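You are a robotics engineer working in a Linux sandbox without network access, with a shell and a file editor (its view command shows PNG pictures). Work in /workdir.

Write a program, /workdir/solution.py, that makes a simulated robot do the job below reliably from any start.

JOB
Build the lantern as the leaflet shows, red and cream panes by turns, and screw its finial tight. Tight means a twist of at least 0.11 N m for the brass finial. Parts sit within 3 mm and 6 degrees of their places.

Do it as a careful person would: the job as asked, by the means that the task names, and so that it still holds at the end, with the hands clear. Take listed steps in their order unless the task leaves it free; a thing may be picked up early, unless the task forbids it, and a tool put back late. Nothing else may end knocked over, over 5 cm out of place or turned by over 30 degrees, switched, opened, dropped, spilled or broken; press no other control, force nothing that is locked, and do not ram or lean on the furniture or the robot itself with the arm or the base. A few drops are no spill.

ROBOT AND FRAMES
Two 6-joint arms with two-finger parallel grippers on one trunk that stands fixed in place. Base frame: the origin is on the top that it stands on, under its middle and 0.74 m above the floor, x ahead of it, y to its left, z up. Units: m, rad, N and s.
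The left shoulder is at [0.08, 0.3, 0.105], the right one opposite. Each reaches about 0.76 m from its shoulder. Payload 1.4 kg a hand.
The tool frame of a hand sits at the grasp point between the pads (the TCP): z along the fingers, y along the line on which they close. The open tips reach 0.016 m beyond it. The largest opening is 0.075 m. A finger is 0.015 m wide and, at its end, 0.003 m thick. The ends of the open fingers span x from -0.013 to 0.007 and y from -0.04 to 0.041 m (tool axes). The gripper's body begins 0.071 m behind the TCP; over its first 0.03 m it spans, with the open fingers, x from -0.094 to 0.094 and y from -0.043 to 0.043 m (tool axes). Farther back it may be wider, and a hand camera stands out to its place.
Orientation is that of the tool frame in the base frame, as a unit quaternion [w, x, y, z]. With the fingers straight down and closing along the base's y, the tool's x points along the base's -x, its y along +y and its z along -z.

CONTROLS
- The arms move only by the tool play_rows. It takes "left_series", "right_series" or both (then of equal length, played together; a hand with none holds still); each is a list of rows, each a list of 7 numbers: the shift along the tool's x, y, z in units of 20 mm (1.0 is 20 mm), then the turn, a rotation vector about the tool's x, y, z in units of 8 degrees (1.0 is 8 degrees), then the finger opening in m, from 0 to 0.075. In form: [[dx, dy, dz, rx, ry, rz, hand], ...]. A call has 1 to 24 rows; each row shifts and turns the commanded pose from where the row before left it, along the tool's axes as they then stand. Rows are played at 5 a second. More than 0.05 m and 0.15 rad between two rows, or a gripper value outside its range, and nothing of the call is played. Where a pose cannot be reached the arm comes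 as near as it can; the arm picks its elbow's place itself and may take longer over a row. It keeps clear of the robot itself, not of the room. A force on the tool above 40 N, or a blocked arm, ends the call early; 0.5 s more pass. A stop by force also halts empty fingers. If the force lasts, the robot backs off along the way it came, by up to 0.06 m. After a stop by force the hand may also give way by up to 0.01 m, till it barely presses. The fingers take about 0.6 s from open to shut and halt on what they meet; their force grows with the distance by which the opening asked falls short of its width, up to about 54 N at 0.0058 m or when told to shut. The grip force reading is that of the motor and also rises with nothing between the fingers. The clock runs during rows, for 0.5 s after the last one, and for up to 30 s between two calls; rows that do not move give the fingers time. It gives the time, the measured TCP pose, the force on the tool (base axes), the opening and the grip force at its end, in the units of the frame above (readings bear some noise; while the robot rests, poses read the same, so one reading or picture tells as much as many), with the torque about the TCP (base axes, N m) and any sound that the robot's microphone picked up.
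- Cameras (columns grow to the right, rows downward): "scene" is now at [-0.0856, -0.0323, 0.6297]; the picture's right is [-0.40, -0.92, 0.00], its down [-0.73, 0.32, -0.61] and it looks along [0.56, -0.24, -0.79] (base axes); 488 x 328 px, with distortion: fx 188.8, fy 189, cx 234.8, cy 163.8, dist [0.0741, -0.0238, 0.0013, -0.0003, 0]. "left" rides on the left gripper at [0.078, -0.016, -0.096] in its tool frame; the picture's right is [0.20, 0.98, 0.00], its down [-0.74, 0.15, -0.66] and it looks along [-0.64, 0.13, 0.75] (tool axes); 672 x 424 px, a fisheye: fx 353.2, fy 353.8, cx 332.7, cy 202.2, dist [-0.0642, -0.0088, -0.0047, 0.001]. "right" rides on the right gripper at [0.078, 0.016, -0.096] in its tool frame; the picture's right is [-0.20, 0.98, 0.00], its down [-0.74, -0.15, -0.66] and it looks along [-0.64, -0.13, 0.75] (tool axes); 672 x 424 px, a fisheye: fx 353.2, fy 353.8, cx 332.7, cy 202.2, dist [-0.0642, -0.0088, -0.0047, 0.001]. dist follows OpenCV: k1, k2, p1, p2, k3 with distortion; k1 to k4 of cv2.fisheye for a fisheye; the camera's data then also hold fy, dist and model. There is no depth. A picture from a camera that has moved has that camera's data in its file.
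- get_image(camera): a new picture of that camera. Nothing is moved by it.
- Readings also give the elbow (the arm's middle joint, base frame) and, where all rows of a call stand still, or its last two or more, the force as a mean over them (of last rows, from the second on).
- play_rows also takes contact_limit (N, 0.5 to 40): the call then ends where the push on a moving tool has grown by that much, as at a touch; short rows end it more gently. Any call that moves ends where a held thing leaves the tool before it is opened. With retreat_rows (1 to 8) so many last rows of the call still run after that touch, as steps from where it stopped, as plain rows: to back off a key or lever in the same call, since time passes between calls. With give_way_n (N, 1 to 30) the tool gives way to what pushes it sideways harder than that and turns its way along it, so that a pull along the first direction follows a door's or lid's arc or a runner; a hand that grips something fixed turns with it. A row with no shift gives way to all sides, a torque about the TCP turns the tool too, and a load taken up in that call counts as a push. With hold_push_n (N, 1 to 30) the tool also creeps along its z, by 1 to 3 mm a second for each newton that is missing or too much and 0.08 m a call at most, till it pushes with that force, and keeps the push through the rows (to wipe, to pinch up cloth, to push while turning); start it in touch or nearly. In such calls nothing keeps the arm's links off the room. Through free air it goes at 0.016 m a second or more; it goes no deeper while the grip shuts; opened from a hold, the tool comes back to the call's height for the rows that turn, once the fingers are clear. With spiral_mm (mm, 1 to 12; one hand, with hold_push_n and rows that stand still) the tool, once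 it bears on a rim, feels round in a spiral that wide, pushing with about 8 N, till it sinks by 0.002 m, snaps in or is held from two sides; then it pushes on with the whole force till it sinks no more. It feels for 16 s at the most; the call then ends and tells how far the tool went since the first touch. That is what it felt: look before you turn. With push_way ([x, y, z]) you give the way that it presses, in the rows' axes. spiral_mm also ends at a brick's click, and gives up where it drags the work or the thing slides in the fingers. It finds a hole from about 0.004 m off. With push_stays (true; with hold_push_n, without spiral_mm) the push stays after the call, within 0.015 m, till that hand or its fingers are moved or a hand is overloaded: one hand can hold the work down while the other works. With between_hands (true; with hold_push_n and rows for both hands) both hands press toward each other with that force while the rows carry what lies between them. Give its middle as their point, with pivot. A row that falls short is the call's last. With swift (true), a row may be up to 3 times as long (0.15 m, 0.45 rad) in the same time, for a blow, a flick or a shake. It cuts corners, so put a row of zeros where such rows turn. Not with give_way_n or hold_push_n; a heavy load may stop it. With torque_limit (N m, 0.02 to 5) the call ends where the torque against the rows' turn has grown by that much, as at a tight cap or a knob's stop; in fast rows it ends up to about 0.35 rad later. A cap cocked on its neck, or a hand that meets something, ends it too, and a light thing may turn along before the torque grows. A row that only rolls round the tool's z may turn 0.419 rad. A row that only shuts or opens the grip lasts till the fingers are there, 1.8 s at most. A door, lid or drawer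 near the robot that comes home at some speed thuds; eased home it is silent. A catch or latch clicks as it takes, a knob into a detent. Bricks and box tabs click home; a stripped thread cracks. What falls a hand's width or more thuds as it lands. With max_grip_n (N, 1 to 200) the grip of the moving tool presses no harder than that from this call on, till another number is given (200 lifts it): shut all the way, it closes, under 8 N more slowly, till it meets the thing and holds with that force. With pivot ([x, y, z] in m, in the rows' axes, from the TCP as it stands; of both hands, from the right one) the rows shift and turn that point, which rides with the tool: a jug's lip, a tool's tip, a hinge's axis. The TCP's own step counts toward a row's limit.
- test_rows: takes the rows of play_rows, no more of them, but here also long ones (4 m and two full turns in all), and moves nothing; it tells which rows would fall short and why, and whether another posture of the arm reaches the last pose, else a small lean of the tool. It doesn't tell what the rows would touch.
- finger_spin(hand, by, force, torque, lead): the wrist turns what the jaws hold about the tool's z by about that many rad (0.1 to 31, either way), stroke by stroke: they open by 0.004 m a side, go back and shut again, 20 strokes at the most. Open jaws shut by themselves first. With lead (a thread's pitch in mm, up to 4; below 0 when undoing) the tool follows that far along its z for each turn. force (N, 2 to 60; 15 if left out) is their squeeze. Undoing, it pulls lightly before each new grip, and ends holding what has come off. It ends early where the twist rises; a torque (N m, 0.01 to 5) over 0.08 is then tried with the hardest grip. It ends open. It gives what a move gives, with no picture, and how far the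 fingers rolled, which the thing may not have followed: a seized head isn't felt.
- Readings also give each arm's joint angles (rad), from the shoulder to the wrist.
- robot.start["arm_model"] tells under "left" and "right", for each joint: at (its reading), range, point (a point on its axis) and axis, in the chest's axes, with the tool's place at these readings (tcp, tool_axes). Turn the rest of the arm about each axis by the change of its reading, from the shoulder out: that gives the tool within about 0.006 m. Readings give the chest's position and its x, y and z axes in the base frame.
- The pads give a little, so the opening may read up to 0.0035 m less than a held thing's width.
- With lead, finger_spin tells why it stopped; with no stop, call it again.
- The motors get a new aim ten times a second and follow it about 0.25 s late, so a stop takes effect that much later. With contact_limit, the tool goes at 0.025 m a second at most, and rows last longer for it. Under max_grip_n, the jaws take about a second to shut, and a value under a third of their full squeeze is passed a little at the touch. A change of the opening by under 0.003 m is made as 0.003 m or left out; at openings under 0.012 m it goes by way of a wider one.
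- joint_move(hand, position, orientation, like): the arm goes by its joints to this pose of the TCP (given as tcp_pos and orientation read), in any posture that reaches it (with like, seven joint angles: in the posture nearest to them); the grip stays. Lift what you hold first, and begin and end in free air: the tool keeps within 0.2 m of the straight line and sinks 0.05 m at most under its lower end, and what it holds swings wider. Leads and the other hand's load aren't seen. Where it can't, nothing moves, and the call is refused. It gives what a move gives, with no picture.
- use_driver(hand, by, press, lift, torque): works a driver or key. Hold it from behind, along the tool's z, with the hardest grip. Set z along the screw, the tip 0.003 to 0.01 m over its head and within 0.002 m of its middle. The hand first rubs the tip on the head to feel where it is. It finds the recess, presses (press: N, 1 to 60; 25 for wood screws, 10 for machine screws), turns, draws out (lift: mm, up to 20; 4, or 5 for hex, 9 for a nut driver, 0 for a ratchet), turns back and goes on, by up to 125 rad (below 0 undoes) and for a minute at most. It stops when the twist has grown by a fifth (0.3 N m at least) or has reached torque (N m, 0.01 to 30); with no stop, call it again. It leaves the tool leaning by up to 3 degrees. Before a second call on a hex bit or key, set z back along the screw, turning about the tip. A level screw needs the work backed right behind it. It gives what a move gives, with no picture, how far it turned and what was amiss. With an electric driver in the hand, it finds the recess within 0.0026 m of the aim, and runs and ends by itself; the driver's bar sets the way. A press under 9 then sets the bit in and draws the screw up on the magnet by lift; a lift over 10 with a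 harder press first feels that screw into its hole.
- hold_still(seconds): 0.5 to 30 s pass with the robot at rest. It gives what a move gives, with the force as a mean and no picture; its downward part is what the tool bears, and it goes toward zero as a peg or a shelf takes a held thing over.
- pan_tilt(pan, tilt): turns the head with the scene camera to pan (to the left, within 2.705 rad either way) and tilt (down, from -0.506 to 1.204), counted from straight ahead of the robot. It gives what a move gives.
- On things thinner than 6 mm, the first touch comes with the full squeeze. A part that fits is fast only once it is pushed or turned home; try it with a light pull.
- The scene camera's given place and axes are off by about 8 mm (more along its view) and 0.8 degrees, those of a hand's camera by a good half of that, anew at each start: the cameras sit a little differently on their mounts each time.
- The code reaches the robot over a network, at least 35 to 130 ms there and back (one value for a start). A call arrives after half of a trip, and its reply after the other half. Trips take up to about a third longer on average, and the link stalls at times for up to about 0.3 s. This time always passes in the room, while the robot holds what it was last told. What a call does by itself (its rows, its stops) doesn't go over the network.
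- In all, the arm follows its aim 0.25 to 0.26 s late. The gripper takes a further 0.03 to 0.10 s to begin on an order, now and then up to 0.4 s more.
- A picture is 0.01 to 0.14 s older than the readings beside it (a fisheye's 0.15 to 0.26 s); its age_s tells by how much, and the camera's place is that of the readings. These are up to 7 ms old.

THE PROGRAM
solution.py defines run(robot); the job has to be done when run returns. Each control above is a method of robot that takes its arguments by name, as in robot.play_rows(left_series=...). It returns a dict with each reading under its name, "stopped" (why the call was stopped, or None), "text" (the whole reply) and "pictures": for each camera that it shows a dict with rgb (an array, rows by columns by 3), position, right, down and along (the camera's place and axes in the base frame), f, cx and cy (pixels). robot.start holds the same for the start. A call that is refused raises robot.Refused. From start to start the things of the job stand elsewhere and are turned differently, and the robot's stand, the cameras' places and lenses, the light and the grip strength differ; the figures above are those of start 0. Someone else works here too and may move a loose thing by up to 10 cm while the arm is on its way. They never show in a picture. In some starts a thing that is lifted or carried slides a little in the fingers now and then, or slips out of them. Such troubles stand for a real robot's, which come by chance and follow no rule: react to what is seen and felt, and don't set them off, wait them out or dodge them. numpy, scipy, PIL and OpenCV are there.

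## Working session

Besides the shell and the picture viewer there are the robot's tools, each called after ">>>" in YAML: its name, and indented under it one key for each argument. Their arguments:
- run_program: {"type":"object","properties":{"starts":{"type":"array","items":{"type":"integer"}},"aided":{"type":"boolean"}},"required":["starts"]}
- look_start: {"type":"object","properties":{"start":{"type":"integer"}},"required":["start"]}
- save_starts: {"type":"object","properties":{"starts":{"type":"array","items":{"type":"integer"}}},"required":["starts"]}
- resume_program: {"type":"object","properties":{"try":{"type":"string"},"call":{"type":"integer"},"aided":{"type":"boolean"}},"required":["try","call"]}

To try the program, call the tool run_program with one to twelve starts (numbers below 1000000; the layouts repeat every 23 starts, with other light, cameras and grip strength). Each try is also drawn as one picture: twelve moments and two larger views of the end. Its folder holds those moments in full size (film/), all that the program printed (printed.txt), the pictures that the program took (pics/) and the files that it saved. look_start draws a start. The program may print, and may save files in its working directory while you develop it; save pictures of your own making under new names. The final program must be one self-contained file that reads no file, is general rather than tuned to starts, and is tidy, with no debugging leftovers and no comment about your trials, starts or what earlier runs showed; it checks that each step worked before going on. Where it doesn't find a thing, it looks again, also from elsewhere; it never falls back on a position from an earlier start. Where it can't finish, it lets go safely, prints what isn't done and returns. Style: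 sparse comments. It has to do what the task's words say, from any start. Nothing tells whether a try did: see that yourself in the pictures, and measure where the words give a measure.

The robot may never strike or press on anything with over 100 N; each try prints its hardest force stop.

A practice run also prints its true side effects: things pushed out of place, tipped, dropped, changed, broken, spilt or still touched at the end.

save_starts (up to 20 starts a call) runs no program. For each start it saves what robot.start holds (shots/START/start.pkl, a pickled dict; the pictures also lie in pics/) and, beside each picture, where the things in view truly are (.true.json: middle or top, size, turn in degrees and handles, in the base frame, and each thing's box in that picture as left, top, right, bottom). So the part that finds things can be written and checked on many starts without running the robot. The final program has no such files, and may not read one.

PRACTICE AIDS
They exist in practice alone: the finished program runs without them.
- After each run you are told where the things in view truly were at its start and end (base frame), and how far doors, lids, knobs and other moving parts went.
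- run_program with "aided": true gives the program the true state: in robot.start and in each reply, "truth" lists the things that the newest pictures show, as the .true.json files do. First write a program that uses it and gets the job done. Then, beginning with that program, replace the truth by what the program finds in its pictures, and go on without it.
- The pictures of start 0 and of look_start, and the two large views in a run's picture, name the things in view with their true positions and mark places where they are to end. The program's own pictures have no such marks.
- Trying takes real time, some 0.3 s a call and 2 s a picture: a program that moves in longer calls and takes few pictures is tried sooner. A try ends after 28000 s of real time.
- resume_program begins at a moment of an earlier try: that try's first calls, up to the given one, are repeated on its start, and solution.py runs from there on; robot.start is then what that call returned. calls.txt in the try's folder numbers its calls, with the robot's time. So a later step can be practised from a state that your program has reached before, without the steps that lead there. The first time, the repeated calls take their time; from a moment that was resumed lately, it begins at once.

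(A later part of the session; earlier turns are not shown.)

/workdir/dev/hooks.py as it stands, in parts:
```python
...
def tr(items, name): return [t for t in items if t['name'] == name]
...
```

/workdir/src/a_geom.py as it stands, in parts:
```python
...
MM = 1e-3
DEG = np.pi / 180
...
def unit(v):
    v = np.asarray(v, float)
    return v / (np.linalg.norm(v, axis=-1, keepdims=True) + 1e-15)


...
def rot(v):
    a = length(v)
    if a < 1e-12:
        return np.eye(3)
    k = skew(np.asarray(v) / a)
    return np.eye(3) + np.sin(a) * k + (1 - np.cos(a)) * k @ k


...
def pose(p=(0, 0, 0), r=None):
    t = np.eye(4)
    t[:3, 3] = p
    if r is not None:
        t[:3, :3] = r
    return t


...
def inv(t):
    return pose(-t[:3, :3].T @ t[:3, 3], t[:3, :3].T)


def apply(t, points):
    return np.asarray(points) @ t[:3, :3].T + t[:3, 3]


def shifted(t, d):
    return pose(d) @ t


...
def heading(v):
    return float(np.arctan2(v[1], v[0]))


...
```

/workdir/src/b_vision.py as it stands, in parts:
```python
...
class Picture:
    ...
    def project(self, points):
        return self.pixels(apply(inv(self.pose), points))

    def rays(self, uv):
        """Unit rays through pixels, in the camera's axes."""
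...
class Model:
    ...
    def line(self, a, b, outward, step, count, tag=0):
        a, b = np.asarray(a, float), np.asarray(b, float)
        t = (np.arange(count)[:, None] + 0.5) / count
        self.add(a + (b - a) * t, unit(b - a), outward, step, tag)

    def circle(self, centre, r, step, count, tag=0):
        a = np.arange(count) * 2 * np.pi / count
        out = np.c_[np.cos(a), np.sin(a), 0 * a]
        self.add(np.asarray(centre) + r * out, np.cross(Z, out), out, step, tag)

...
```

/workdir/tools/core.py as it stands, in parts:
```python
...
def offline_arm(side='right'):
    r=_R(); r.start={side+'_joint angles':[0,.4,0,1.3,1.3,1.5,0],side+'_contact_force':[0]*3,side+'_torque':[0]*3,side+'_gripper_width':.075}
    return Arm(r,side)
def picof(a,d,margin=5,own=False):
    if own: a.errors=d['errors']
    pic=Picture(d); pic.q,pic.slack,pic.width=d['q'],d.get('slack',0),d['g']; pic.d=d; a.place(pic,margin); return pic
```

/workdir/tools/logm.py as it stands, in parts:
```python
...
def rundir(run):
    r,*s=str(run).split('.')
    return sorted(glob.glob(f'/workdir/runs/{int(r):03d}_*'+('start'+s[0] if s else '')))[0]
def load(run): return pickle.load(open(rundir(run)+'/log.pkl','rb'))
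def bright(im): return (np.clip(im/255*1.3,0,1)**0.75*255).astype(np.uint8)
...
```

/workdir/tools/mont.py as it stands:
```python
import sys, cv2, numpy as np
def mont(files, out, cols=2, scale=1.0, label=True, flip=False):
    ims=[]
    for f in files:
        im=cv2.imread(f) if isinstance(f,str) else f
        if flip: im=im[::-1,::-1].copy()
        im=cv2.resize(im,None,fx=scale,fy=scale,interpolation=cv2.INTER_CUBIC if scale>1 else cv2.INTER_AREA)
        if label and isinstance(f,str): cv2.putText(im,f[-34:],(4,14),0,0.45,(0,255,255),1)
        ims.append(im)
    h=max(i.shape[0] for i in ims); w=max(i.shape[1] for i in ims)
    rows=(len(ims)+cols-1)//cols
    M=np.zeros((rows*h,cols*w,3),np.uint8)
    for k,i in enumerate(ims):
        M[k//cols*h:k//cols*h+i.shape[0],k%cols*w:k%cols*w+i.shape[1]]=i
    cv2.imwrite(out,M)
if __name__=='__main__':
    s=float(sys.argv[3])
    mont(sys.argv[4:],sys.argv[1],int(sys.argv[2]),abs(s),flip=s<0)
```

```bash
cd /workdir; cat src/e_find.py src/f_plan.py dev/hooks.py dev/e6.py tools/core.py tools/logm.py tools/build.sh
```

```text
# ---------------------------------------------------------------- finding the parts

def spot_base(pic):
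    """Finds the base by the wood inside its ring, in a picture whose pose may be degrees off."""
    eye, best = pic.pose[:3, 3], None
    _, _, stats, centres = cv2.connectedComponentsWithStats(
        ((pic.tint("wood") > 0.9) & (pic.blind == 0)).astype(np.uint8), connectivity=4)
    for centre, (_, _, w, h, area) in zip(centres[1:], stats[1:]):
        p = pic.on_level(centre, RING_TOP)
        size = max(w, h) / pic.f[0] * length(p - eye)
        if not 0.027 < size < 0.052 or area < 0.65 * w * h or min(w, h) < 12:
            continue
        poses = [flat(0, 0, yaw) @ pose(-Z * RING_TOP) for yaw in np.arange(0, 60, 3) * DEG]
        poses = [shifted(t, eye + (p - eye) * k) for k in np.arange(0.85, 1.16, 0.025) for t in poses]
        scores = np.concatenate([sweep(pic, BASE, poses[k::20], 3.0) for k in range(20)])
        k = int(scores.argmax())
        guess = poses[k % 13 * 20 + k // 13]
        f = fit(pic, BASE, guess, [0.012] * 3 + [0.06] * 3, (8, 6, 5, 4, 3, 3, 2, 2, 1.5))
        if f.seen > 150 and f.match > 0.6 and (best is None or f.match > best.match):
            best = f
    return best


def sight(pic, f):
    return pic, inv(pic.pose) @ f.pose, np.linalg.inv(f.info / 4 + np.eye(6))


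def same_turn(t, like, period=60 * DEG):
    """The pose of a symmetric part, numbered the way that is nearest to another."""
    d = heading((inv(like) @ t)[:3, 0])
    return t @ flat(0, 0, wrap(d, period) - d)


def camera_on_hand(pics):
    """The camera's pose in the tool's axes, as the fingers in pictures of the open hand show it."""
    views = []
    for pic in pics:
        view = copy.copy(pic)
        view.pose, view.blind = inv(pic.tool) @ pic.pose, np.zeros_like(pic.blind)
        views.append(view)
    model = make_fingers(pics[0].width)
    steps = np.arange(-15, 15.1, 1.5) * MM
    poses = [pose(views[0].pose[:3, :3] @ (a, b, c)) for a in steps for b in steps for c in (-0.01, 0, 0.01)]
    start = poses[int(sum(sweep(v, model, poses, 3.0, around=np.eye(4)) for v in views).argmax())]
    f = fit(views, model, np.eye(4), [0.006] * 3 + [0.012] * 3, (8, 6, 5, 4, 3, 2, 2), start=start)
    return [inv(f.pose) @ views[0].pose] if f.match > 0.4 else []


# ---------------------------------------------------------------- keeping clear

def strung(a, b, count, radius=0.0):
    t = np.linspace(0, 1, count)[:, None]
    return np.c_[np.asarray(a) * (1 - t) + np.asarray(b) * t, np.full(count, radius)]


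@functools.lru_cache(64)
def hand_balls(opening):
    """Balls (x, y, z, radius) that outline the hand, in the tool's axes."""
    rows = []
    for s in (-1, 1):
        c = finger_corners(opening, s)
        for i in range(len(c)):
            count = 2 + int((FINGER_BACK - FINGER[i, 1]) / 0.014)
            rows += [strung(c[i, 0], c[i, 2], count), strung(c[i, 1], c[i, 3], count)]
            if i:
                rows += [strung(c[i - 1, k], c[i, k], 3)[1:2] for k in range(4)]
    rows += [strung((-0.084, y, -0.074), (0.002, y, -0.074), 5, 0.012) for y in np.linspace(-0.04, 0.04, 5)]
    rows += [strung((-0.01, 0, -0.1), (0.07, 0.016, -0.1), 5, 0.007), [[0.083, 0.016, -0.1, 0.019]],
             strung((-0.044, 0, -0.11), (-0.044, 0, -0.17), 3, 0.038)]
    return np.vstack(rows)


class Room:
    """Convex solids on the table, and what the hand carries."""

    def __init__(self, arm, solids, load=None, opening=None):
        solids = [np.array([[0, 0, 1.0, 0]])] + list(solids)
        self.arm, self.planes = arm, np.vstack(solids).astype(np.float32)
        self.firsts = np.cumsum([0] + [len(s) for s in solids[:-1]])
        self.balls = hand_balls(round(arm.opening if opening is None else opening, 3))
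        if load is not None:
            self.balls = np.vstack([self.balls, load])

    def gaps(self, balls):
        d = self.planes[:, :3] @ balls[:, :3].T.astype(np.float32) - self.planes[:, 3:]
        return np.maximum.reduceat(d, self.firsts).min(0) - balls[:, 3]

    def clearance(self, q):
        t, p, _ = chain(self.arm.side, self.arm.links(q))
        limbs = [strung(p[1], p[2], 8, 0.034)[2:], strung(p[2], p[3], 8, 0.036), strung(p[3], p[4], 3, 0.04)]
        return float(self.gaps(np.vstack([np.c_[apply(t, self.balls[:, :3]), self.balls[:, 3]]] + limbs)).min())

    def route(self, start, goal, margin=0.018):
        """Motor angles that lead from start to goal, or None."""
        ends = [(q, min(self.clearance(q), margin) - 0.002) for q in (start, goal)]

        def free(a, b):
            t, span = 0.0, apart(a, b)
            while t < 1:
                q = a + (b - a) * t
                spare = self.clearance(q) - min([margin] + [c + 0.12 * apart(q, e) for e, c in ends])
                if spare < 0:
                    return False
                t += max(spare, 0.008) / (span + 1e-9)
            return True

        if free(start, goal):
            return [goal]
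        rng = np.random.default_rng(0)
        trees = [[(start, None)], [(goal, None)]]
        for n in range(1200):
            q = self.sample(rng, start, goal, n)
            if q is None:
                continue
            joined = []
            for tree in trees:
                near = sorted(tree, key=lambda node: apart(node[0], q))[:3]
                parent = next((node for node in near if free(node[0], q)), None)
                if parent is not None:
                    tree.append((q, parent))
                    joined.append(tree[-1])
            if len(joined) == 2:
                return shortened(lineage(joined[0])[::-1] + lineage(joined[1])[1:], free)[1:]
        return None

    def sample(self, rng, start, goal, n):
        t = forward(self.arm.side, self.arm.links(start + (goal - start) * np.clip(rng.uniform(-0.4, 1.4), 0, 1)))
        wide = min(1.0, 0.3 + n / 100)
        p = t[:3, 3] + wide * np.r_[rng.normal(0, 0.07, 2), rng.uniform(-0.02, 0.2)]
        t = pose(p, rot(bearing(bearing_from(self.arm.side, p) - 90 * DEG) * rng.uniform(-5, 45) * DEG * wide)
                 @ rot(Z * rng.normal(0, 0.6 * wide)) @ t[:3, :3])
        q, room = self.arm.motors(t)
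        return q if room > 0.02 and self.clearance(q) > 0.004 else None


def apart(a, b):
    """At most how far any point of the hand moves between two sets of motor angles."""
    return length((a - b) * [0.5, 0.5, 0.5, 0.4, 0.35, 0.15])


def lineage(node):
    return [node[0]] + (lineage(node[1]) if node[1] is not None else [])


def shortened(path, free):
    for _ in range(2):
        path = [q for a, b in zip(path, path[1:]) for q in (a, (a + b) / 2)] + path[-1:]
        out, i = [path[0]], 0
        while i < len(path) - 1:
            i = next((k for k in range(len(path) - 1, i + 1, -1) if free(path[i], path[k])), i + 1)
            out.append(path[i])
        path = out
    return path


def views_of(arm, point, distances):
    """Tool poses from which the camera sees a point in the open part of its picture."""
    around = bearing_from(arm.side, point)
    ray = arm.mount()[:3, :3] @ unit([0, -0.22, 1])
    for yaw, tilt, out, distance in itertools.product(range(-100, 101, 20), (-20, -5, 10, 25), (0, 10, 20), distances):
        r = rot(bearing(around - 90 * DEG) * out * DEG) @ hand_axes(around + yaw * DEG, tilt * DEG)
        yield pose(point - r @ (arm.mount()[:3, 3] + ray * distance), r)


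# ================================================================ development only
import pickle, time
np.set_printoptions(precision=4, suppress=True, linewidth=190)
LOG = []
REC = []
NAME = ['']
def tr(items, name): return [t for t in items if t['name'] == name]
def dump():
    pickle.dump(LOG, open('log.pkl', 'wb')); pickle.dump(REC, open('rec.pkl', 'wb'))
def _picture(self, margin=5):
    r = self.robot.get_image(camera=self.side); d = dict(r['pictures'][self.side])
    d.update(name=NAME[0], cam=self.side, truth=r.get('truth'), q=self.q, slack=self.slack, g=self.width, errors=self.errors.copy(), time=self.reply['time_s'], rec=len(REC))
    LOG.append(d); self.truth = r.get('truth')
    pic = Picture(d); pic.q, pic.slack, pic.width = self.q, self.slack, self.width; pic.index = len(LOG) - 1
    self.place(pic, margin); return pic
Arm.picture = _picture
_read = Arm.read
def _logread(self, reply):
    _read(self, reply)
    extra = [l for l in reply['text'].split('\n') if l and not l.startswith(('time_s', 'left_', 'right_', 'chest', 'head pan', 'right joints allow', 'left joints allow'))]
    REC.append(dict(name=NAME[0], side=self.side, t=reply['time_s'], q=self.q, aim=getattr(self, 'aim', None), f=self.force, T=self.torque, g=self.width, gf=reply[self.side + '_grip_force'], tool=self.tool, extra=extra))
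    if len(REC) > 2 and (extra or reply.get('stopped')): print('   [%s %.1f]' % (NAME[0], reply['time_s']), reply.get('stopped'), *extra)
Arm.read = _logread
def show(a, tag=''):
    t = a.tool
    print(tag, 't', a.reply['time_s'], 'p', np.round(t[:3, 3] / MM, 1), 'aim-q', None if a.aim is None else np.round((a.aim - a.q) / DEG, 2), 'F', a.force, 'T', a.torque, 'g', a.width, a.reply[a.side + '_grip_force'])
def radial(r, az, z, yaw, tilt, sway=0):
    return pose(shoulder('right') * [1, 1, 0] + bearing(az * DEG) * r + z * Z, rot(bearing(az * DEG) * sway * DEG) @ hand_axes((az + yaw) * DEG, tilt * DEG))
def at(p, yaw, tilt, sway=0):
    az = bearing_from('right', p)
    return pose(p, rot(bearing(az) * sway * DEG) @ hand_axes(az + yaw * DEG, tilt * DEG))
def goto(a, t, **kw):
    q, room = a.motors(t)
    if room < 0.0: print('UNREACHABLE', t[:3, 3], room); return False
    return a.follow([q], **kw)
def run(robot):
    try: probe(robot)
    finally: dump()
KIND={'lantern base':'BASE','lantern roof':'ROOF','electric candle':'CANDLE','lantern post':'POST','red silk pane':'RED','cream silk pane':'CREAM','brass finial':'FINIAL'}
def truth_parts(items,off):
    out=[]
    for t in items:
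        if t['name'] not in KIND: continue
        c=np.array(t['centre'])+off; k=KIND[t['name']]; yaw=t['yaw']*DEG
        if k=='FINIAL': T=pose(c,rot(Z*yaw)@rot(Y*np.pi/2))@pose(-Z*.02)
        elif k in('RED','CREAM'): T=flat(c[0],c[1],yaw+np.pi/2,.003)
        else: T=flat(c[0],c[1],yaw,.002 if k=='POST' else 0)
        out.append((k,T))
    return out
def solids_of(parts): return [moved_solid(s,T) for k,T in parts for s in globals()[k].solids]
def startup(robot):
    a=Arm(robot,'right'); b=Arm(robot,'left')
    p=b.tool[:3,3]; az=bearing_from('left',p)
    b.slide(pose(p+[-0.02,0,0.045],hand_axes(az,8*DEG)),rest=0); b.follow([b.motors(pose(shoulder('left')*[1,1,0]+bearing(0.7)*0.24+0.23*Z,hand_axes(0.7,20*DEG)))[0]],rest=0)
    p=a.tool[:3,3]; az=bearing_from('right',p)/DEG; r=radius_from('right',p)
    a.slide(radial(r-0.02,az,0.165,0,8),rest=0); goto(a,radial(0.25,az,0.22,0,18),rest=0)
    NAME[0]='survey'; pics=[]
    def side(r,az,yaw,out): return turned(radial(r,az,0.205,yaw,0),bearing((az-90)*DEG)*out*DEG,radial(r,az,0.205,0,0)[:3,3])
    for t in [radial(0.15,az,0.195,0,14) for az in (-50,-15,20,55)]+[side(.25,az,-80,15) for az in (55,20,-15)]+[side(.25,az,80,15) for az in (-15,-50,-85)]+[side(.36,az,80,20) for az in (-50,15)]:
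        goto(a,t); pics.append(a.picture(18))
    fing=camera_on_hand(pics[:6]); a.errors[6:]=gap(CAMERA['right'],fing[0])
    for p in pics: a.place(p,8)
    fs=[(p,spot_base(p)) for p in pics]; fs=[(p,f) for p,f in fs if f]
    for p,f in fs: f.pose=same_turn(f.pose,fs[0][1].pose)
    B=calibrate(a,[sight(p,fit(p,BASE,f.pose,[.005]*3+[.02]*3,(2,1.5))) for p,f in fs],fing)
    def redo(B):
        S=[];E=[]
        for p in pics:
            a.place(p); f=fit(p,BASE,B,[.006]*3+[.02]*3,(8,6,4,3,2,2,1.5))
            if f.seen>120 and f.match>0.6: S.append(sight(p,f)); E.append(np.r_[(f.pose-B)[:3,3]/MM,gap(B,f.pose)[3:]/DEG])
        E=np.array(E); print('cal',len(fs),len(S),'rms',np.sqrt((E**2).mean(0)).round(2),'max',np.abs(E).max(0).round(1),np.round(a.errors/np.r_[[DEG]*6,[MM]*3,[DEG]*3],2),B[:3,3])
        return calibrate(a,S,fing)
    B=redo(B); B=redo(B)
    items={}
    for d in LOG:
        for t in d['truth'] or []: items[(t['name'],round(t['centre'][0]/.02),round(t['centre'][1]/.02))]=t
    items=list(items.values()); off=(B[:3,3]-tr(items,'lantern base')[0]['centre'])*[1,1,0]
    return a,b,B,truth_parts(items,off),pics,redo
def travel(a,room,t):
    q,r=a.motors(t); path=room.route(a.q,q)
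    if path is None: print('NO ROUTE'); return False
    return a.follow([x for q in path for x in (q,q)][:-1])
def looks(a,solids,others,point,distances,count,keys=None):
    room=Room(a,solids); C=[]
    for t in views_of(a,point,distances):
        q,r=a.motors(t)
        if r>0.03 and radius_from('right',t[:3,3])>0.13 and room.clearance(q)>0.016 and hidden(np.array([point] if keys is None else keys),(t@a.mount())[:3,3],others).mean()<0.3: C.append((t,q,unit((t@a.mount())[:3,3]-point)))
    got=[]
    for k in range(count):
        if not C: break
        c=max(C,key=lambda c:min([length(c[2]-g[2]) for g in got]+[9])-0.05*apart(c[1],a.q)); got.append(c)
    out=[]
    for c in sorted(got,key=lambda c:c[1][5]):
        if travel(a,room,c[0]): out.append(a.picture())
    return out
def probe(robot):
    a,b,B,parts,pics,redo=startup(robot)
    wall=[np.array([[-1,0,0,-0.55]]),]
    S=solids_of(parts)+wall
    NAME[0]='base'; pics+=looks(a,S,[],B[:3,3]+0.02*Z,(0.19,),5); B=redo(B); B=redo(B)
    def first(k,key): return sorted([p for p in parts if p[0]==k],key=key)[0]
    for k,key,z,d,n in (('ROOF',lambda p:0,.035,(.17,.2),7),('POST',lambda p:p[1][1,3]-.1*p[1][0,3],.12,(.14,),4),('POST',lambda p:p[1][1,3]+.1*p[1][0,3],.04,(.16,.19),3),('RED',lambda p:p[1][0,3],.09,(.15,.17),4),('CREAM',lambda p:-p[1][0,3],.09,(.15,.17),3),('FINIAL',lambda p:0,.02,(.15,.17),5),('CANDLE',lambda p:0,.04,(.15,.17),4)):
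        NAME[0]=k; p=first(k,key)
        looks(a,S,solids_of([x for x in parts if x is not p]),apply(p[1],[0,0,z]),d,n)
    pickle.dump((a.errors,B,parts),open('cal.pkl','wb'))
import sys,glob,pickle
sys.path.insert(0,'/workdir/tools')
for _f in sorted(glob.glob('/workdir/src/[a-y]_*.py')): exec(compile(open(_f).read(),_f,'exec'))
from logm import load,bright,rundir
from mont import mont
np.set_printoptions(precision=4,suppress=True,linewidth=190)
def draw(pic,items,scale=2,crop=True,text='',pad=12):
    im=cv2.resize(bright(pic.rgb[...,::-1]),None,fx=scale,fy=scale,interpolation=cv2.INTER_CUBIC); allu=[]
    cs,_=cv2.findContours(cv2.resize(pic.blind,None,fx=scale,fy=scale,interpolation=cv2.INTER_NEAREST),cv2.RETR_LIST,cv2.CHAIN_APPROX_NONE); cv2.drawContours(im,cs,-1,(255,100,0),1)
    for it in items:
        if isinstance(it,Fit): u=pic.project(apply(it.pose,it.marks[:,:3])); h=it.hits
        else:
            mk=outline(pic,it[0],it[1]); u=pic.project(apply(it[1],mk[:,:3])); h=np.full(len(u),2)
        allu.append(u)
        for q,k in zip(u,h):
            x,y=np.rint((q+0.5)*scale-0.5).astype(int); cv2.circle(im,(int(x),int(y)),1 if scale>1.5 else 0,[(255,0,255),(0,255,0),(255,255,0)][int(k)],-1)
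    if crop and len(allu) and len(np.vstack(allu)):
        u=np.vstack(allu); a=np.maximum((u.min(0)-pad)*scale,0).astype(int); b=((u.max(0)+pad)*scale).astype(int); im=im[a[1]:b[1],a[0]:b[0]]
    im=np.ascontiguousarray(im[::-1,::-1] if pic.fisheye else im)
    cv2.putText(im,text,(3,12),0,0.42,(0,255,255),1); return im
def tr(d,name): return [t for t in d['truth'] if t['name']==name]
class _R: pass
def offline_arm(side='right'):
    r=_R(); r.start={side+'_joint angles':[0,.4,0,1.3,1.3,1.5,0],side+'_contact_force':[0]*3,side+'_torque':[0]*3,side+'_gripper_width':.075}
    return Arm(r,side)
def picof(a,d,margin=5,own=False):
    if own: a.errors=d['errors']
    pic=Picture(d); pic.q,pic.slack,pic.width=d['q'],d.get('slack',0),d['g']; pic.d=d; a.place(pic,margin); return pic
import sys,pickle,glob,cv2,numpy as np
sys.path.insert(0,'/workdir/tools')
from mont import mont
# logm.py run[.start] out cols scale idx[:x0,y0,x1,y1]...
def rundir(run):
    r,*s=str(run).split('.')
    return sorted(glob.glob(f'/workdir/runs/{int(r):03d}_*'+('start'+s[0] if s else '')))[0]
def load(run): return pickle.load(open(rundir(run)+'/log.pkl','rb'))
def bright(im): return (np.clip(im/255*1.3,0,1)**0.75*255).astype(np.uint8)
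if __name__=='__main__':
    L=load(sys.argv[1]); ims=[]
    idx=sys.argv[5:] or [str(i) for i in range(len(L))]
    for a in idx:
        i,*b=a.split(':'); d=L[int(i)]
        im=bright(d['rgb'][...,::-1])
        if d['cam']!='scene': im=im[::-1,::-1]
        if b: x0,y0,x1,y1=map(int,b[0].split(',')); im=im[y0:y1,x0:x1]
        im=cv2.resize(im,None,fx=float(sys.argv[4]),fy=float(sys.argv[4]),interpolation=cv2.INTER_CUBIC if float(sys.argv[4])>1 else cv2.INTER_AREA)
        cv2.putText(im,f"{i} {d['name']}",(4,14),0,0.5,(0,255,255),1); ims.append(im)
    mont(ims,sys.argv[2],int(sys.argv[3]),1)
#!/bin/bash
cd /workdir
if [ -z "$1" ]; then cat src/[a-z]_*.py > solution.py; else cat src/[a-y]_*.py dev/hooks.py "${@/#/dev/}" > solution.py; fi
python3 -m py_compile solution.py
```

```bash
cd /workdir; python3 -c "
import sys; sys.path.insert(0,'tools')
from logm import load
L=load(11)
print([(i,d['name']) for i,d in enumerate(L)])
"; python3 tools/logm.py 11 /workdir/view/a.png 3 0.8 17 18 19 20 21 22 23
```

```text
[(0, 'survey'), (1, 'survey'), (2, 'survey'), (3, 'survey'), (4, 'survey'), (5, 'survey'), (6, 'survey'), (7, 'survey'), (8, 'survey'), (9, 'survey'), (10, 'survey'), (11, 'survey'), (12, 'base'), (13, 'base'), (14, 'base'), (15, 'base'), (16, 'base'), (17, 'ROOF'), (18, 'ROOF'), (19, 'ROOF'), (20, 'ROOF'), (21, 'ROOF'), (22, 'ROOF'), (23, 'ROOF'), (24, 'POST'), (25, 'POST'), (26, 'POST'), (27, 'POST'), (28, 'POST'), (29, 'POST'), (30, 'POST'), (31, 'RED'), (32, 'FINIAL'), (33, 'FINIAL'), (34, 'FINIAL'), (35, 'FINIAL'), (36, 'FINIAL'), (37, 'CANDLE'), (38, 'CANDLE'), (39, 'CANDLE'), (40, 'CANDLE')]
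```

View /workdir/view/a.png

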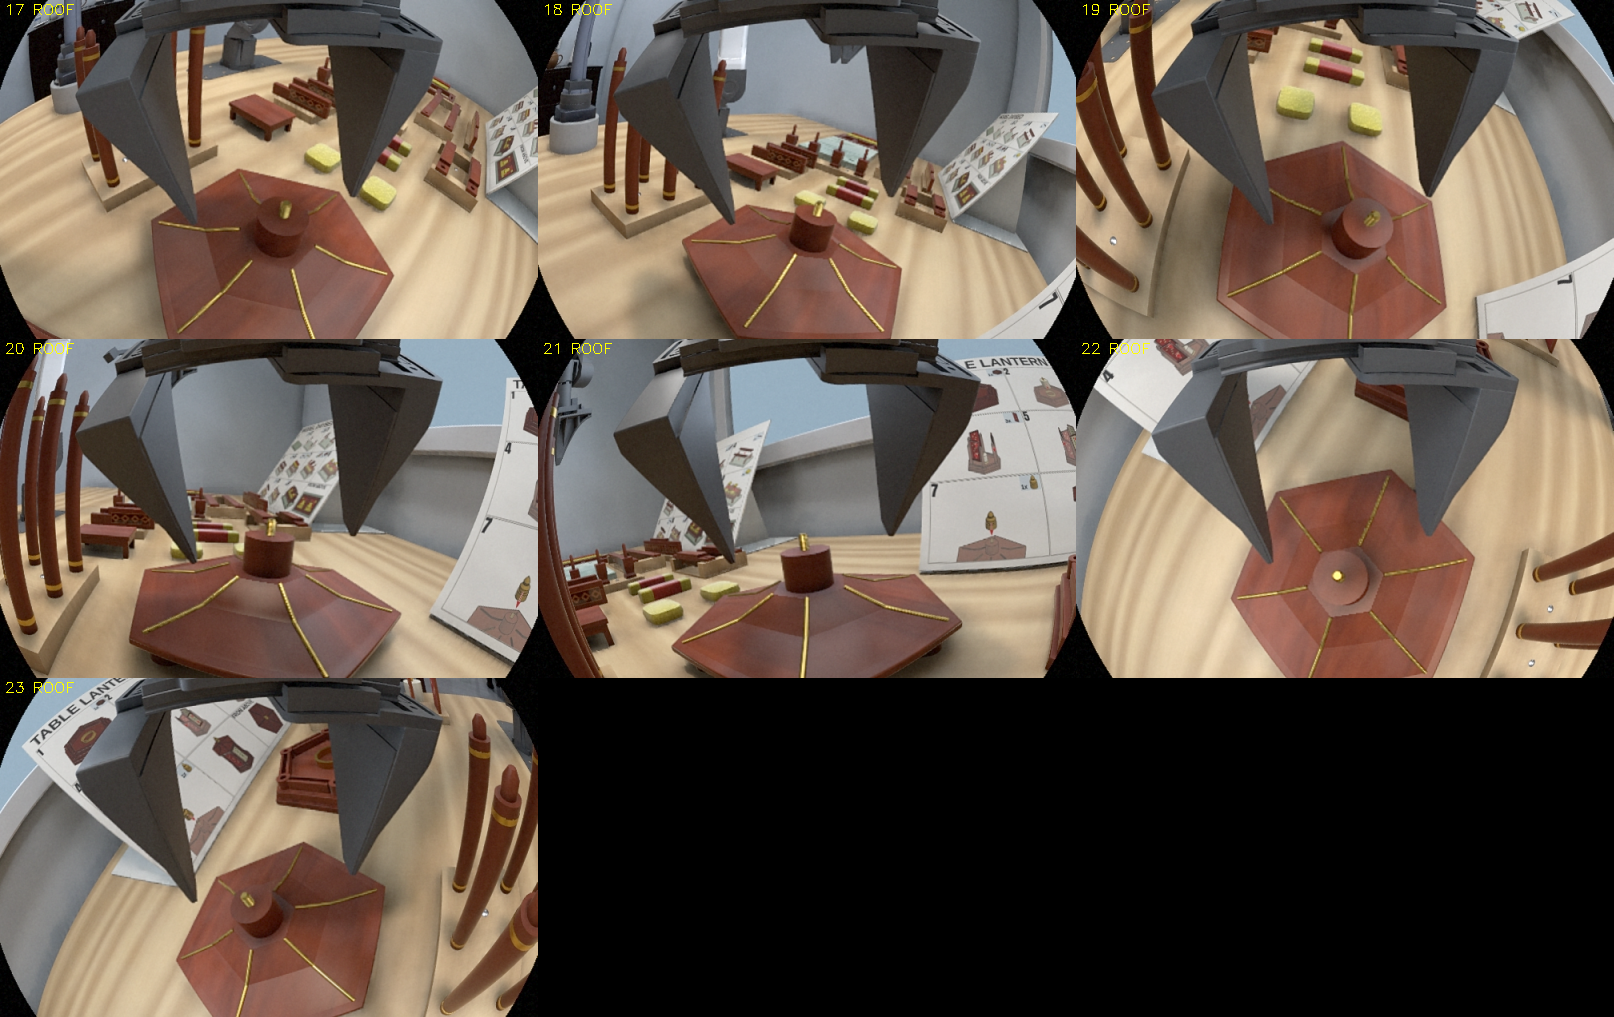

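```bash
cd /workdir; python3 tools/logm.py 11 /workdir/view/a.png 3 0.9 24 25 26 27 28 29 30 31; python3 tools/logm.py 11 /workdir/view/b.png 3 0.9 32 33 34 35 36 37 38 39 40
```

```text
(no output)
```

View /workdir/view/a.png

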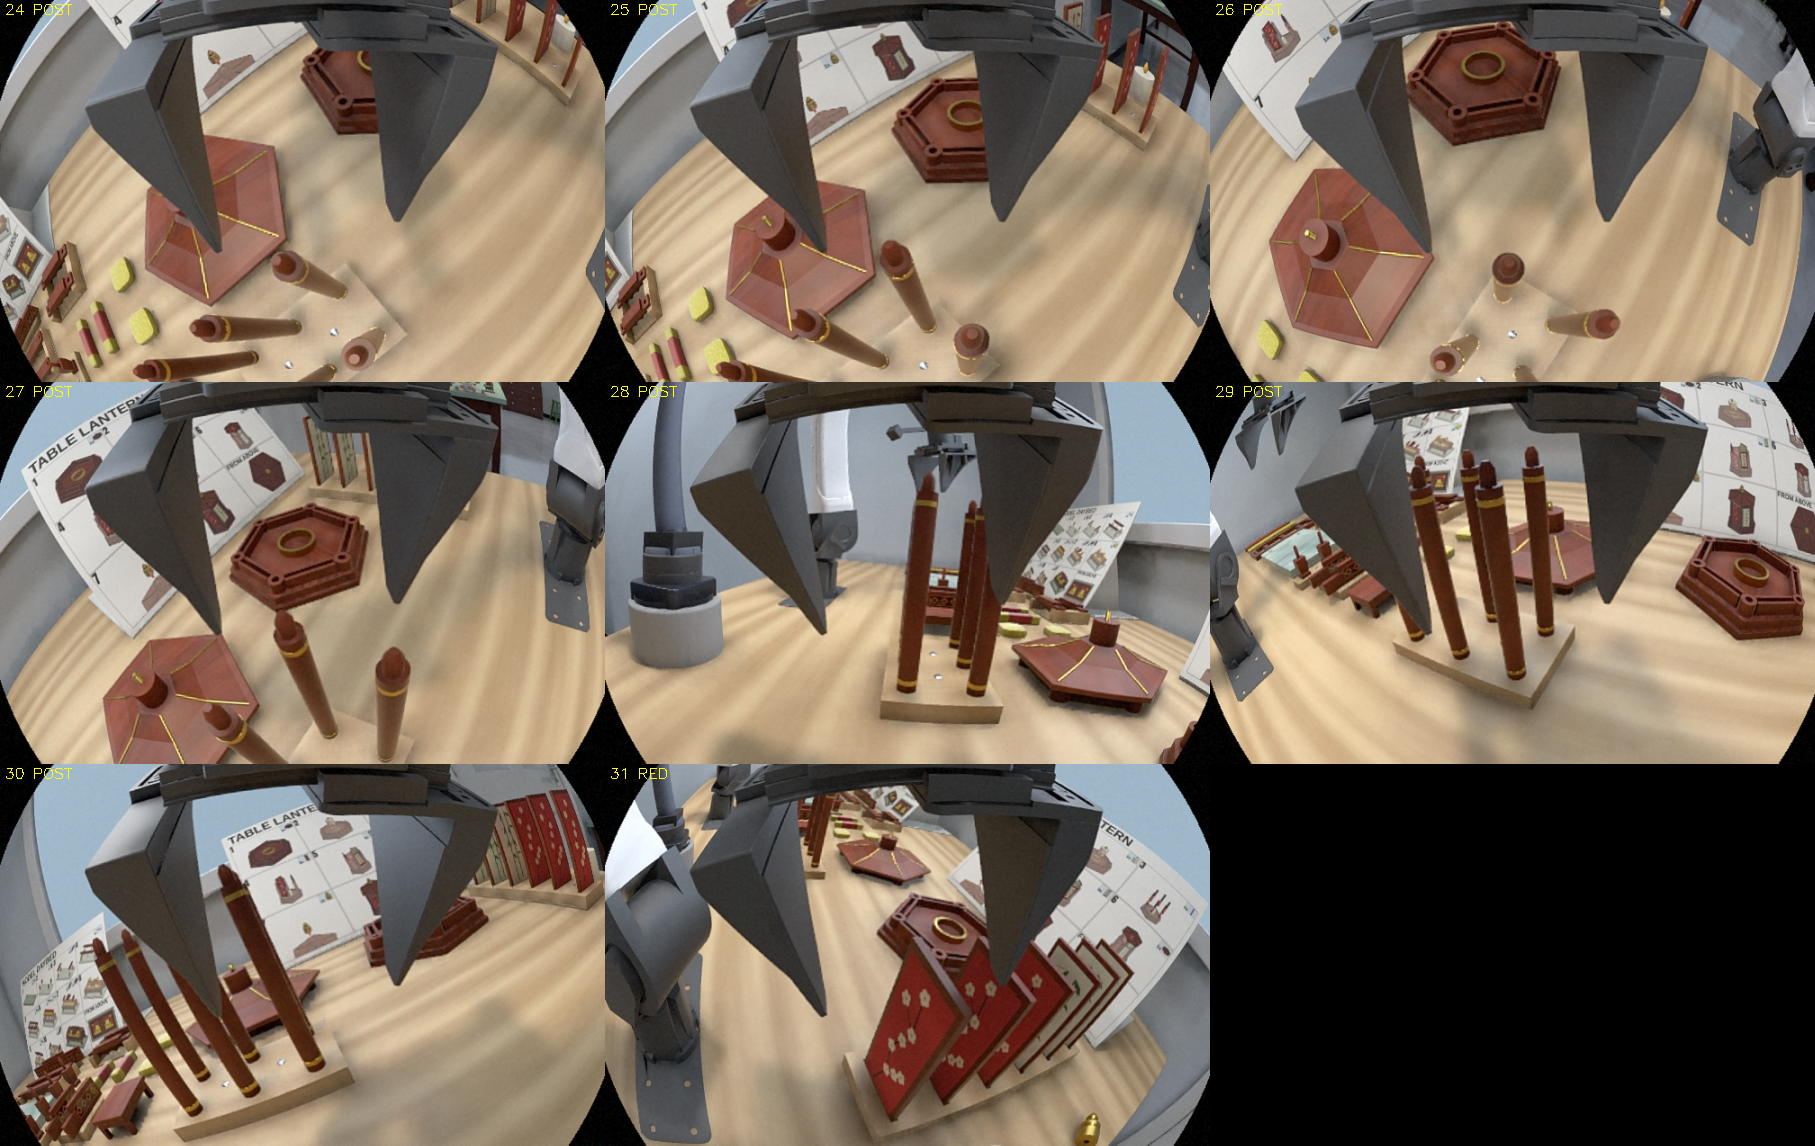

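View /workdir/view/b.png

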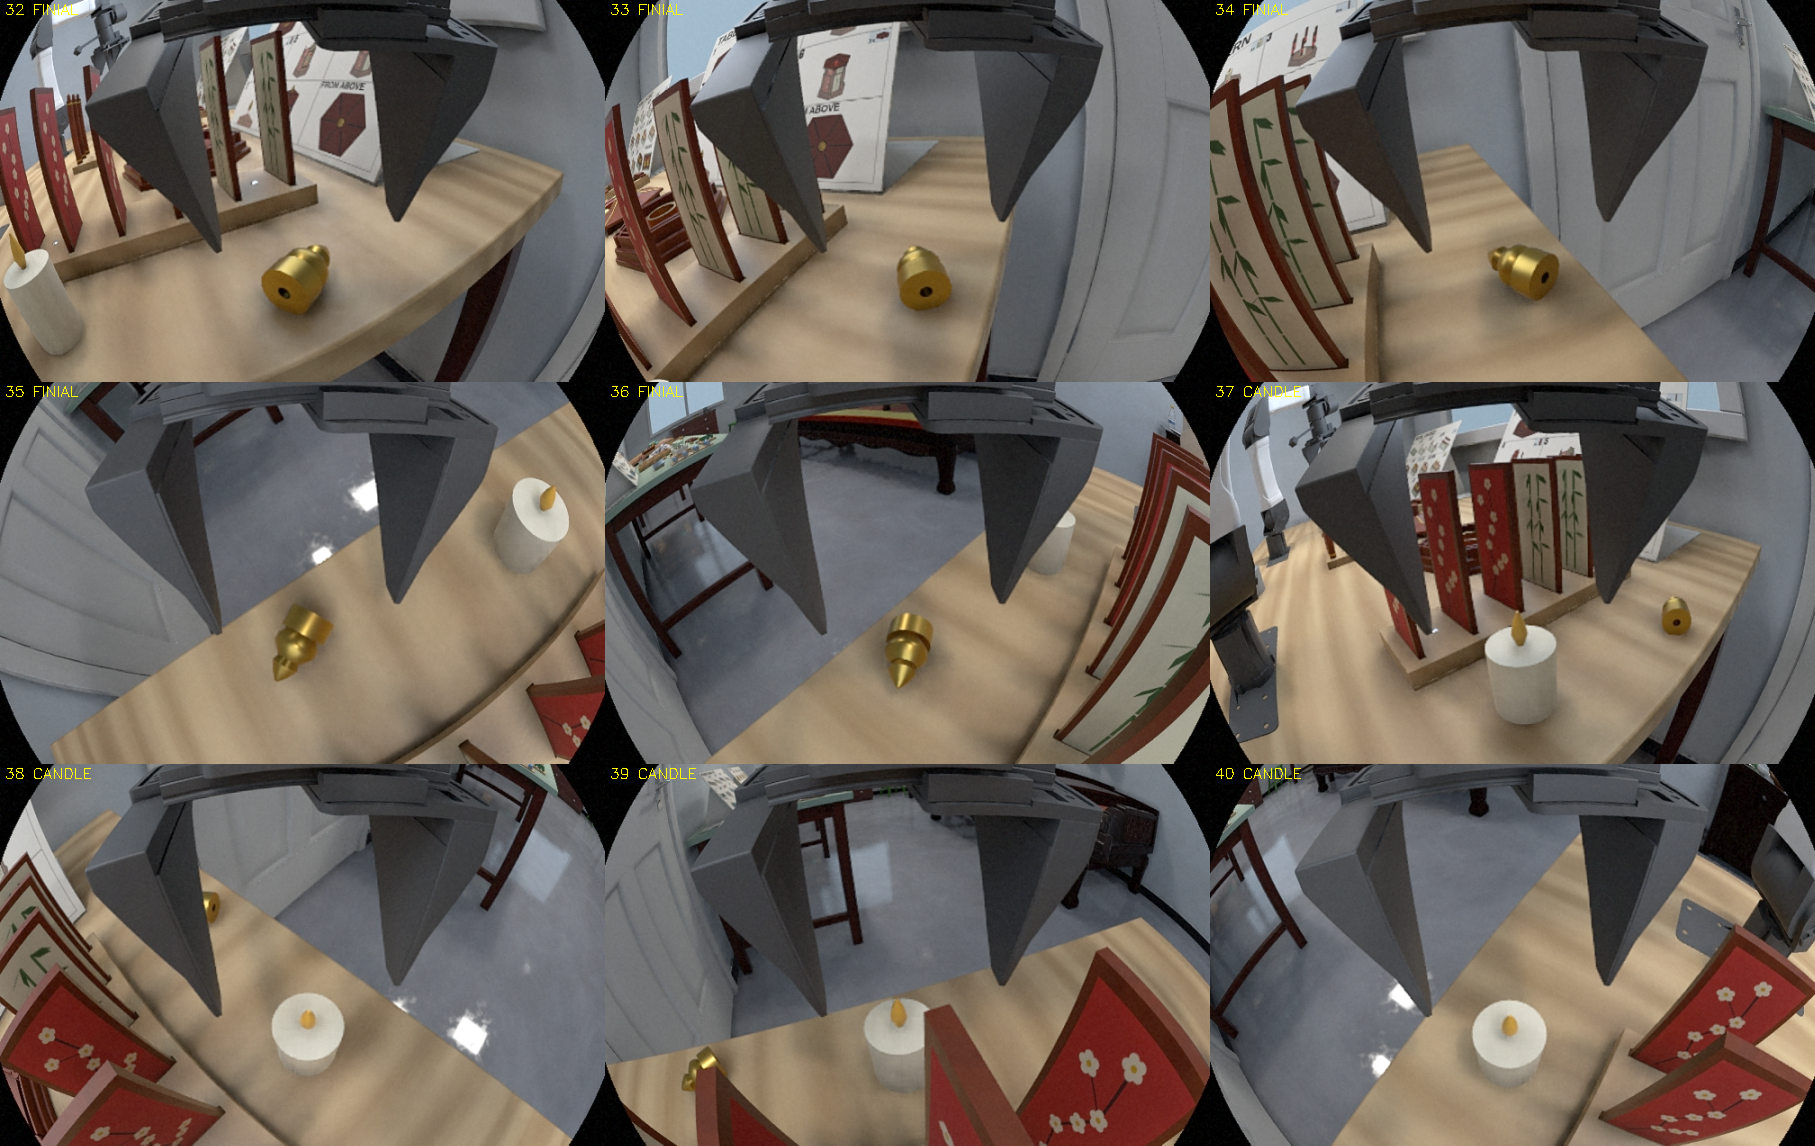

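```bash
cd /workdir/tools; cat > rect.py <<'EOF'
from core import *
def rect(pic,T,w,z0,z1,ppm=8,plane=False,grid=5):
    eye=apply(inv(T),pic.pose[:3,3]); d=Y if plane else np.cross(Z,unit(eye*[1,1,0]))
    xs=np.arange(-w,w,1/ppm); zs=np.arange(z1,z0,-1/ppm)
    P=(xs[None,:,None]*d+zs[:,None,None]*Z)*MM
    uv=pic.project(apply(T,P)).astype(np.float32)
    im=bright(cv2.remap(pic.rgb,uv,None,cv2.INTER_CUBIC)[...,::-1].clip(0,255)).copy()
    for z in range(int(np.ceil(z0/grid))*grid,int(z1),grid):
        y=int((z1-z)*ppm); cv2.line(im,(0,y),(8,y),(0,255,255),1)
        if z%(2*grid)==0: cv2.putText(im,str(z),(9,y+4),0,0.35,(0,255,255),1)
        for x in range(-int(w/grid)*grid,int(w),grid): cv2.circle(im,(int((x+w)*ppm),y),0 if x else 1,(255,255,0),-1)
    return im
def tri(pics,uvs):
    A=np.zeros((3,3)); b=np.zeros(3)
    for p,uv in zip(pics,uvs):
        d=p.pose[:3,:3]@p.rays(np.array(uv,float)); M=np.eye(3)-np.outer(d,d); A+=M; b+=M@p.pose[:3,3]
    return np.linalg.solve(A,b)
EOF
cat > t14.py <<'EOF'
from rect import *
L=load(11); err,B,parts=pickle.load(open(rundir(11)+'/cal.pkl','rb'))
a=offline_arm(); a.errors=err
P=[picof(a,d) for d in L]
print(B[:3,3])
for k,T in parts: print(k,T[:3,3],heading(T[:3,0])/DEG)
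for t in L[33]['truth']+L[35]['truth']:
    if 'finial' in t['name']: print(t)
posts=[T for k,T in parts if k=='POST']
ims=[]
for i in (28,29,30):
    for T in posts:
        if T[1,3]<0.0: ims.append(rect(P[i],shifted(T,Z*B[2,3]),14,-5,155,6))
mont(ims,'/workdir/view/a.png',6,1)
EOF
python3 t14.py
```

```text
[ 0.4106 -0.2005 -0.0059]
BASE [ 0.4102 -0.2016  0.    ] -14.0
CANDLE [ 0.2782 -0.4746  0.    ] 34.00000000000001
POST [0.2222 0.0704 0.002 ] -90.0
RED [ 0.2422 -0.3806  0.003 ] 0.0
POST [0.2222 0.0244 0.002 ] -90.0
CREAM [ 0.3772 -0.3806  0.003 ] 0.0
POST [ 0.2222 -0.0216  0.002 ] -90.0
RED [ 0.2872 -0.3806  0.003 ] 0.0
POST [0.2682 0.0704 0.002 ] -90.0
CREAM [ 0.4232 -0.3806  0.003 ] 0.0
POST [0.2682 0.0244 0.002 ] -90.0
RED [ 0.3322 -0.3806  0.003 ] 0.0
POST [ 0.2682 -0.0216  0.002 ] -90.0
CREAM [ 0.4672 -0.3806  0.003 ] 0.0
ROOF [0.4072 0.0324 0.    ] -88.0
FINIAL [ 0.4152 -0.4822  0.012 ] -59.99999999999999
{'name': 'brass finial', 'centre': [0.41, -0.501, 0.012], 'size': [0.026, 0.026, 0.041], 'yaw': -60.0, 'tilt': 90, 'foot_top_z': [-0.005, 0.029]}
{'name': 'brass finial', 'centre': [0.41, -0.501, 0.012], 'size': [0.026, 0.026, 0.041], 'yaw': -60.0, 'tilt': 90, 'foot_top_z': [-0.005, 0.029]}
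```

View /workdir/view/a.png

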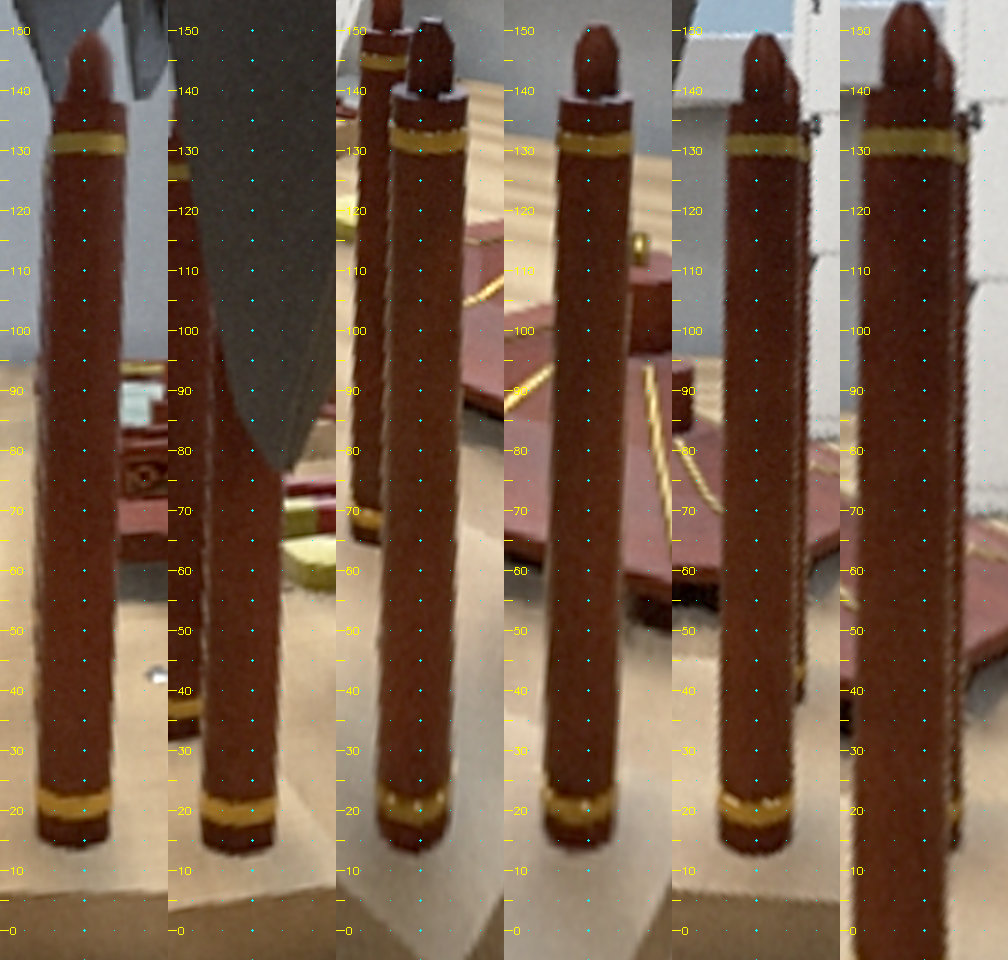

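```bash
cd /workdir/tools; cat > t14.py <<'EOF'
from rect import *
L=load(11); err,B,parts=pickle.load(open(rundir(11)+'/cal.pkl','rb'))
a=offline_arm(); a.errors=err
P=[picof(a,d) for d in L]
print([(i,tr(d,'brass finial')[0]['centre']) for i,d in enumerate(L) if tr(d,'brass finial')])
get=lambda k:[shifted(T,Z*B[2,3]) for kk,T in parts if kk==k]
ims=[rect(P[i],get('ROOF')[0],100,-15,80,4.5) for i in (20,21,28,18)]
mont(ims,'/workdir/view/a.png',2,1)
ims=[rect(P[i],get('CANDLE')[0],28,-10,75,6) for i in (37,32,38)]
F=pose(np.array([.41+.015,-.501+.0015,.012+B[2,3]]),rot(Z*-60*DEG)@rot(Y*np.pi/2))@pose(-Z*.02)
ims+=[rect(P[i],F,24,-30,55,6) for i in (32,34,35,36)]
mont(ims,'/workdir/view/b.png',4,1)
EOF
python3 t14.py
```

```text
[(0, [0.41, -0.501, 0.012]), (1, [0.41, -0.501, 0.012]), (2, [0.41, -0.501, 0.012]), (3, [0.41, -0.501, 0.012]), (4, [0.41, -0.501, 0.012]), (5, [0.41, -0.501, 0.012]), (6, [0.41, -0.501, 0.012]), (7, [0.41, -0.501, 0.012]), (8, [0.41, -0.501, 0.012]), (9, [0.41, -0.501, 0.012]), (10, [0.41, -0.501, 0.012]), (11, [0.41, -0.501, 0.012]), (12, [0.41, -0.501, 0.012]), (13, [0.41, -0.501, 0.012]), (14, [0.41, -0.501, 0.012]), (15, [0.41, -0.501, 0.012]), (16, [0.41, -0.501, 0.012]), (17, [0.41, -0.501, 0.012]), (18, [0.41, -0.501, 0.012]), (19, [0.41, -0.501, 0.012]), (20, [0.41, -0.501, 0.012]), (21, [0.41, -0.501, 0.012]), (22, [0.41, -0.501, 0.012]), (23, [0.41, -0.501, 0.012]), (24, [0.41, -0.501, 0.012]), (25, [0.41, -0.501, 0.012]), (26, [0.41, -0.501, 0.012]), (27, [0.41, -0.501, 0.012]), (28, [0.41, -0.501, 0.012]), (29, [0.41, -0.501, 0.012]), (30, [0.41, -0.501, 0.012]), (31, [0.41, -0.501, 0.012]), (32, [0.41, -0.501, 0.012]), (33, [0.41, -0.501, 0.012]), (34, [0.41, -0.501, 0.012]), (35, [0.41, -0.501, 0.012]), (36, [0.41, -0.501, 0.012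]), (37, [0.41, -0.501, 0.012]), (38, [0.41, -0.501, 0.012]), (39, [0.41, -0.501, 0.012]), (40, [0.41, -0.501, 0.012])]
```

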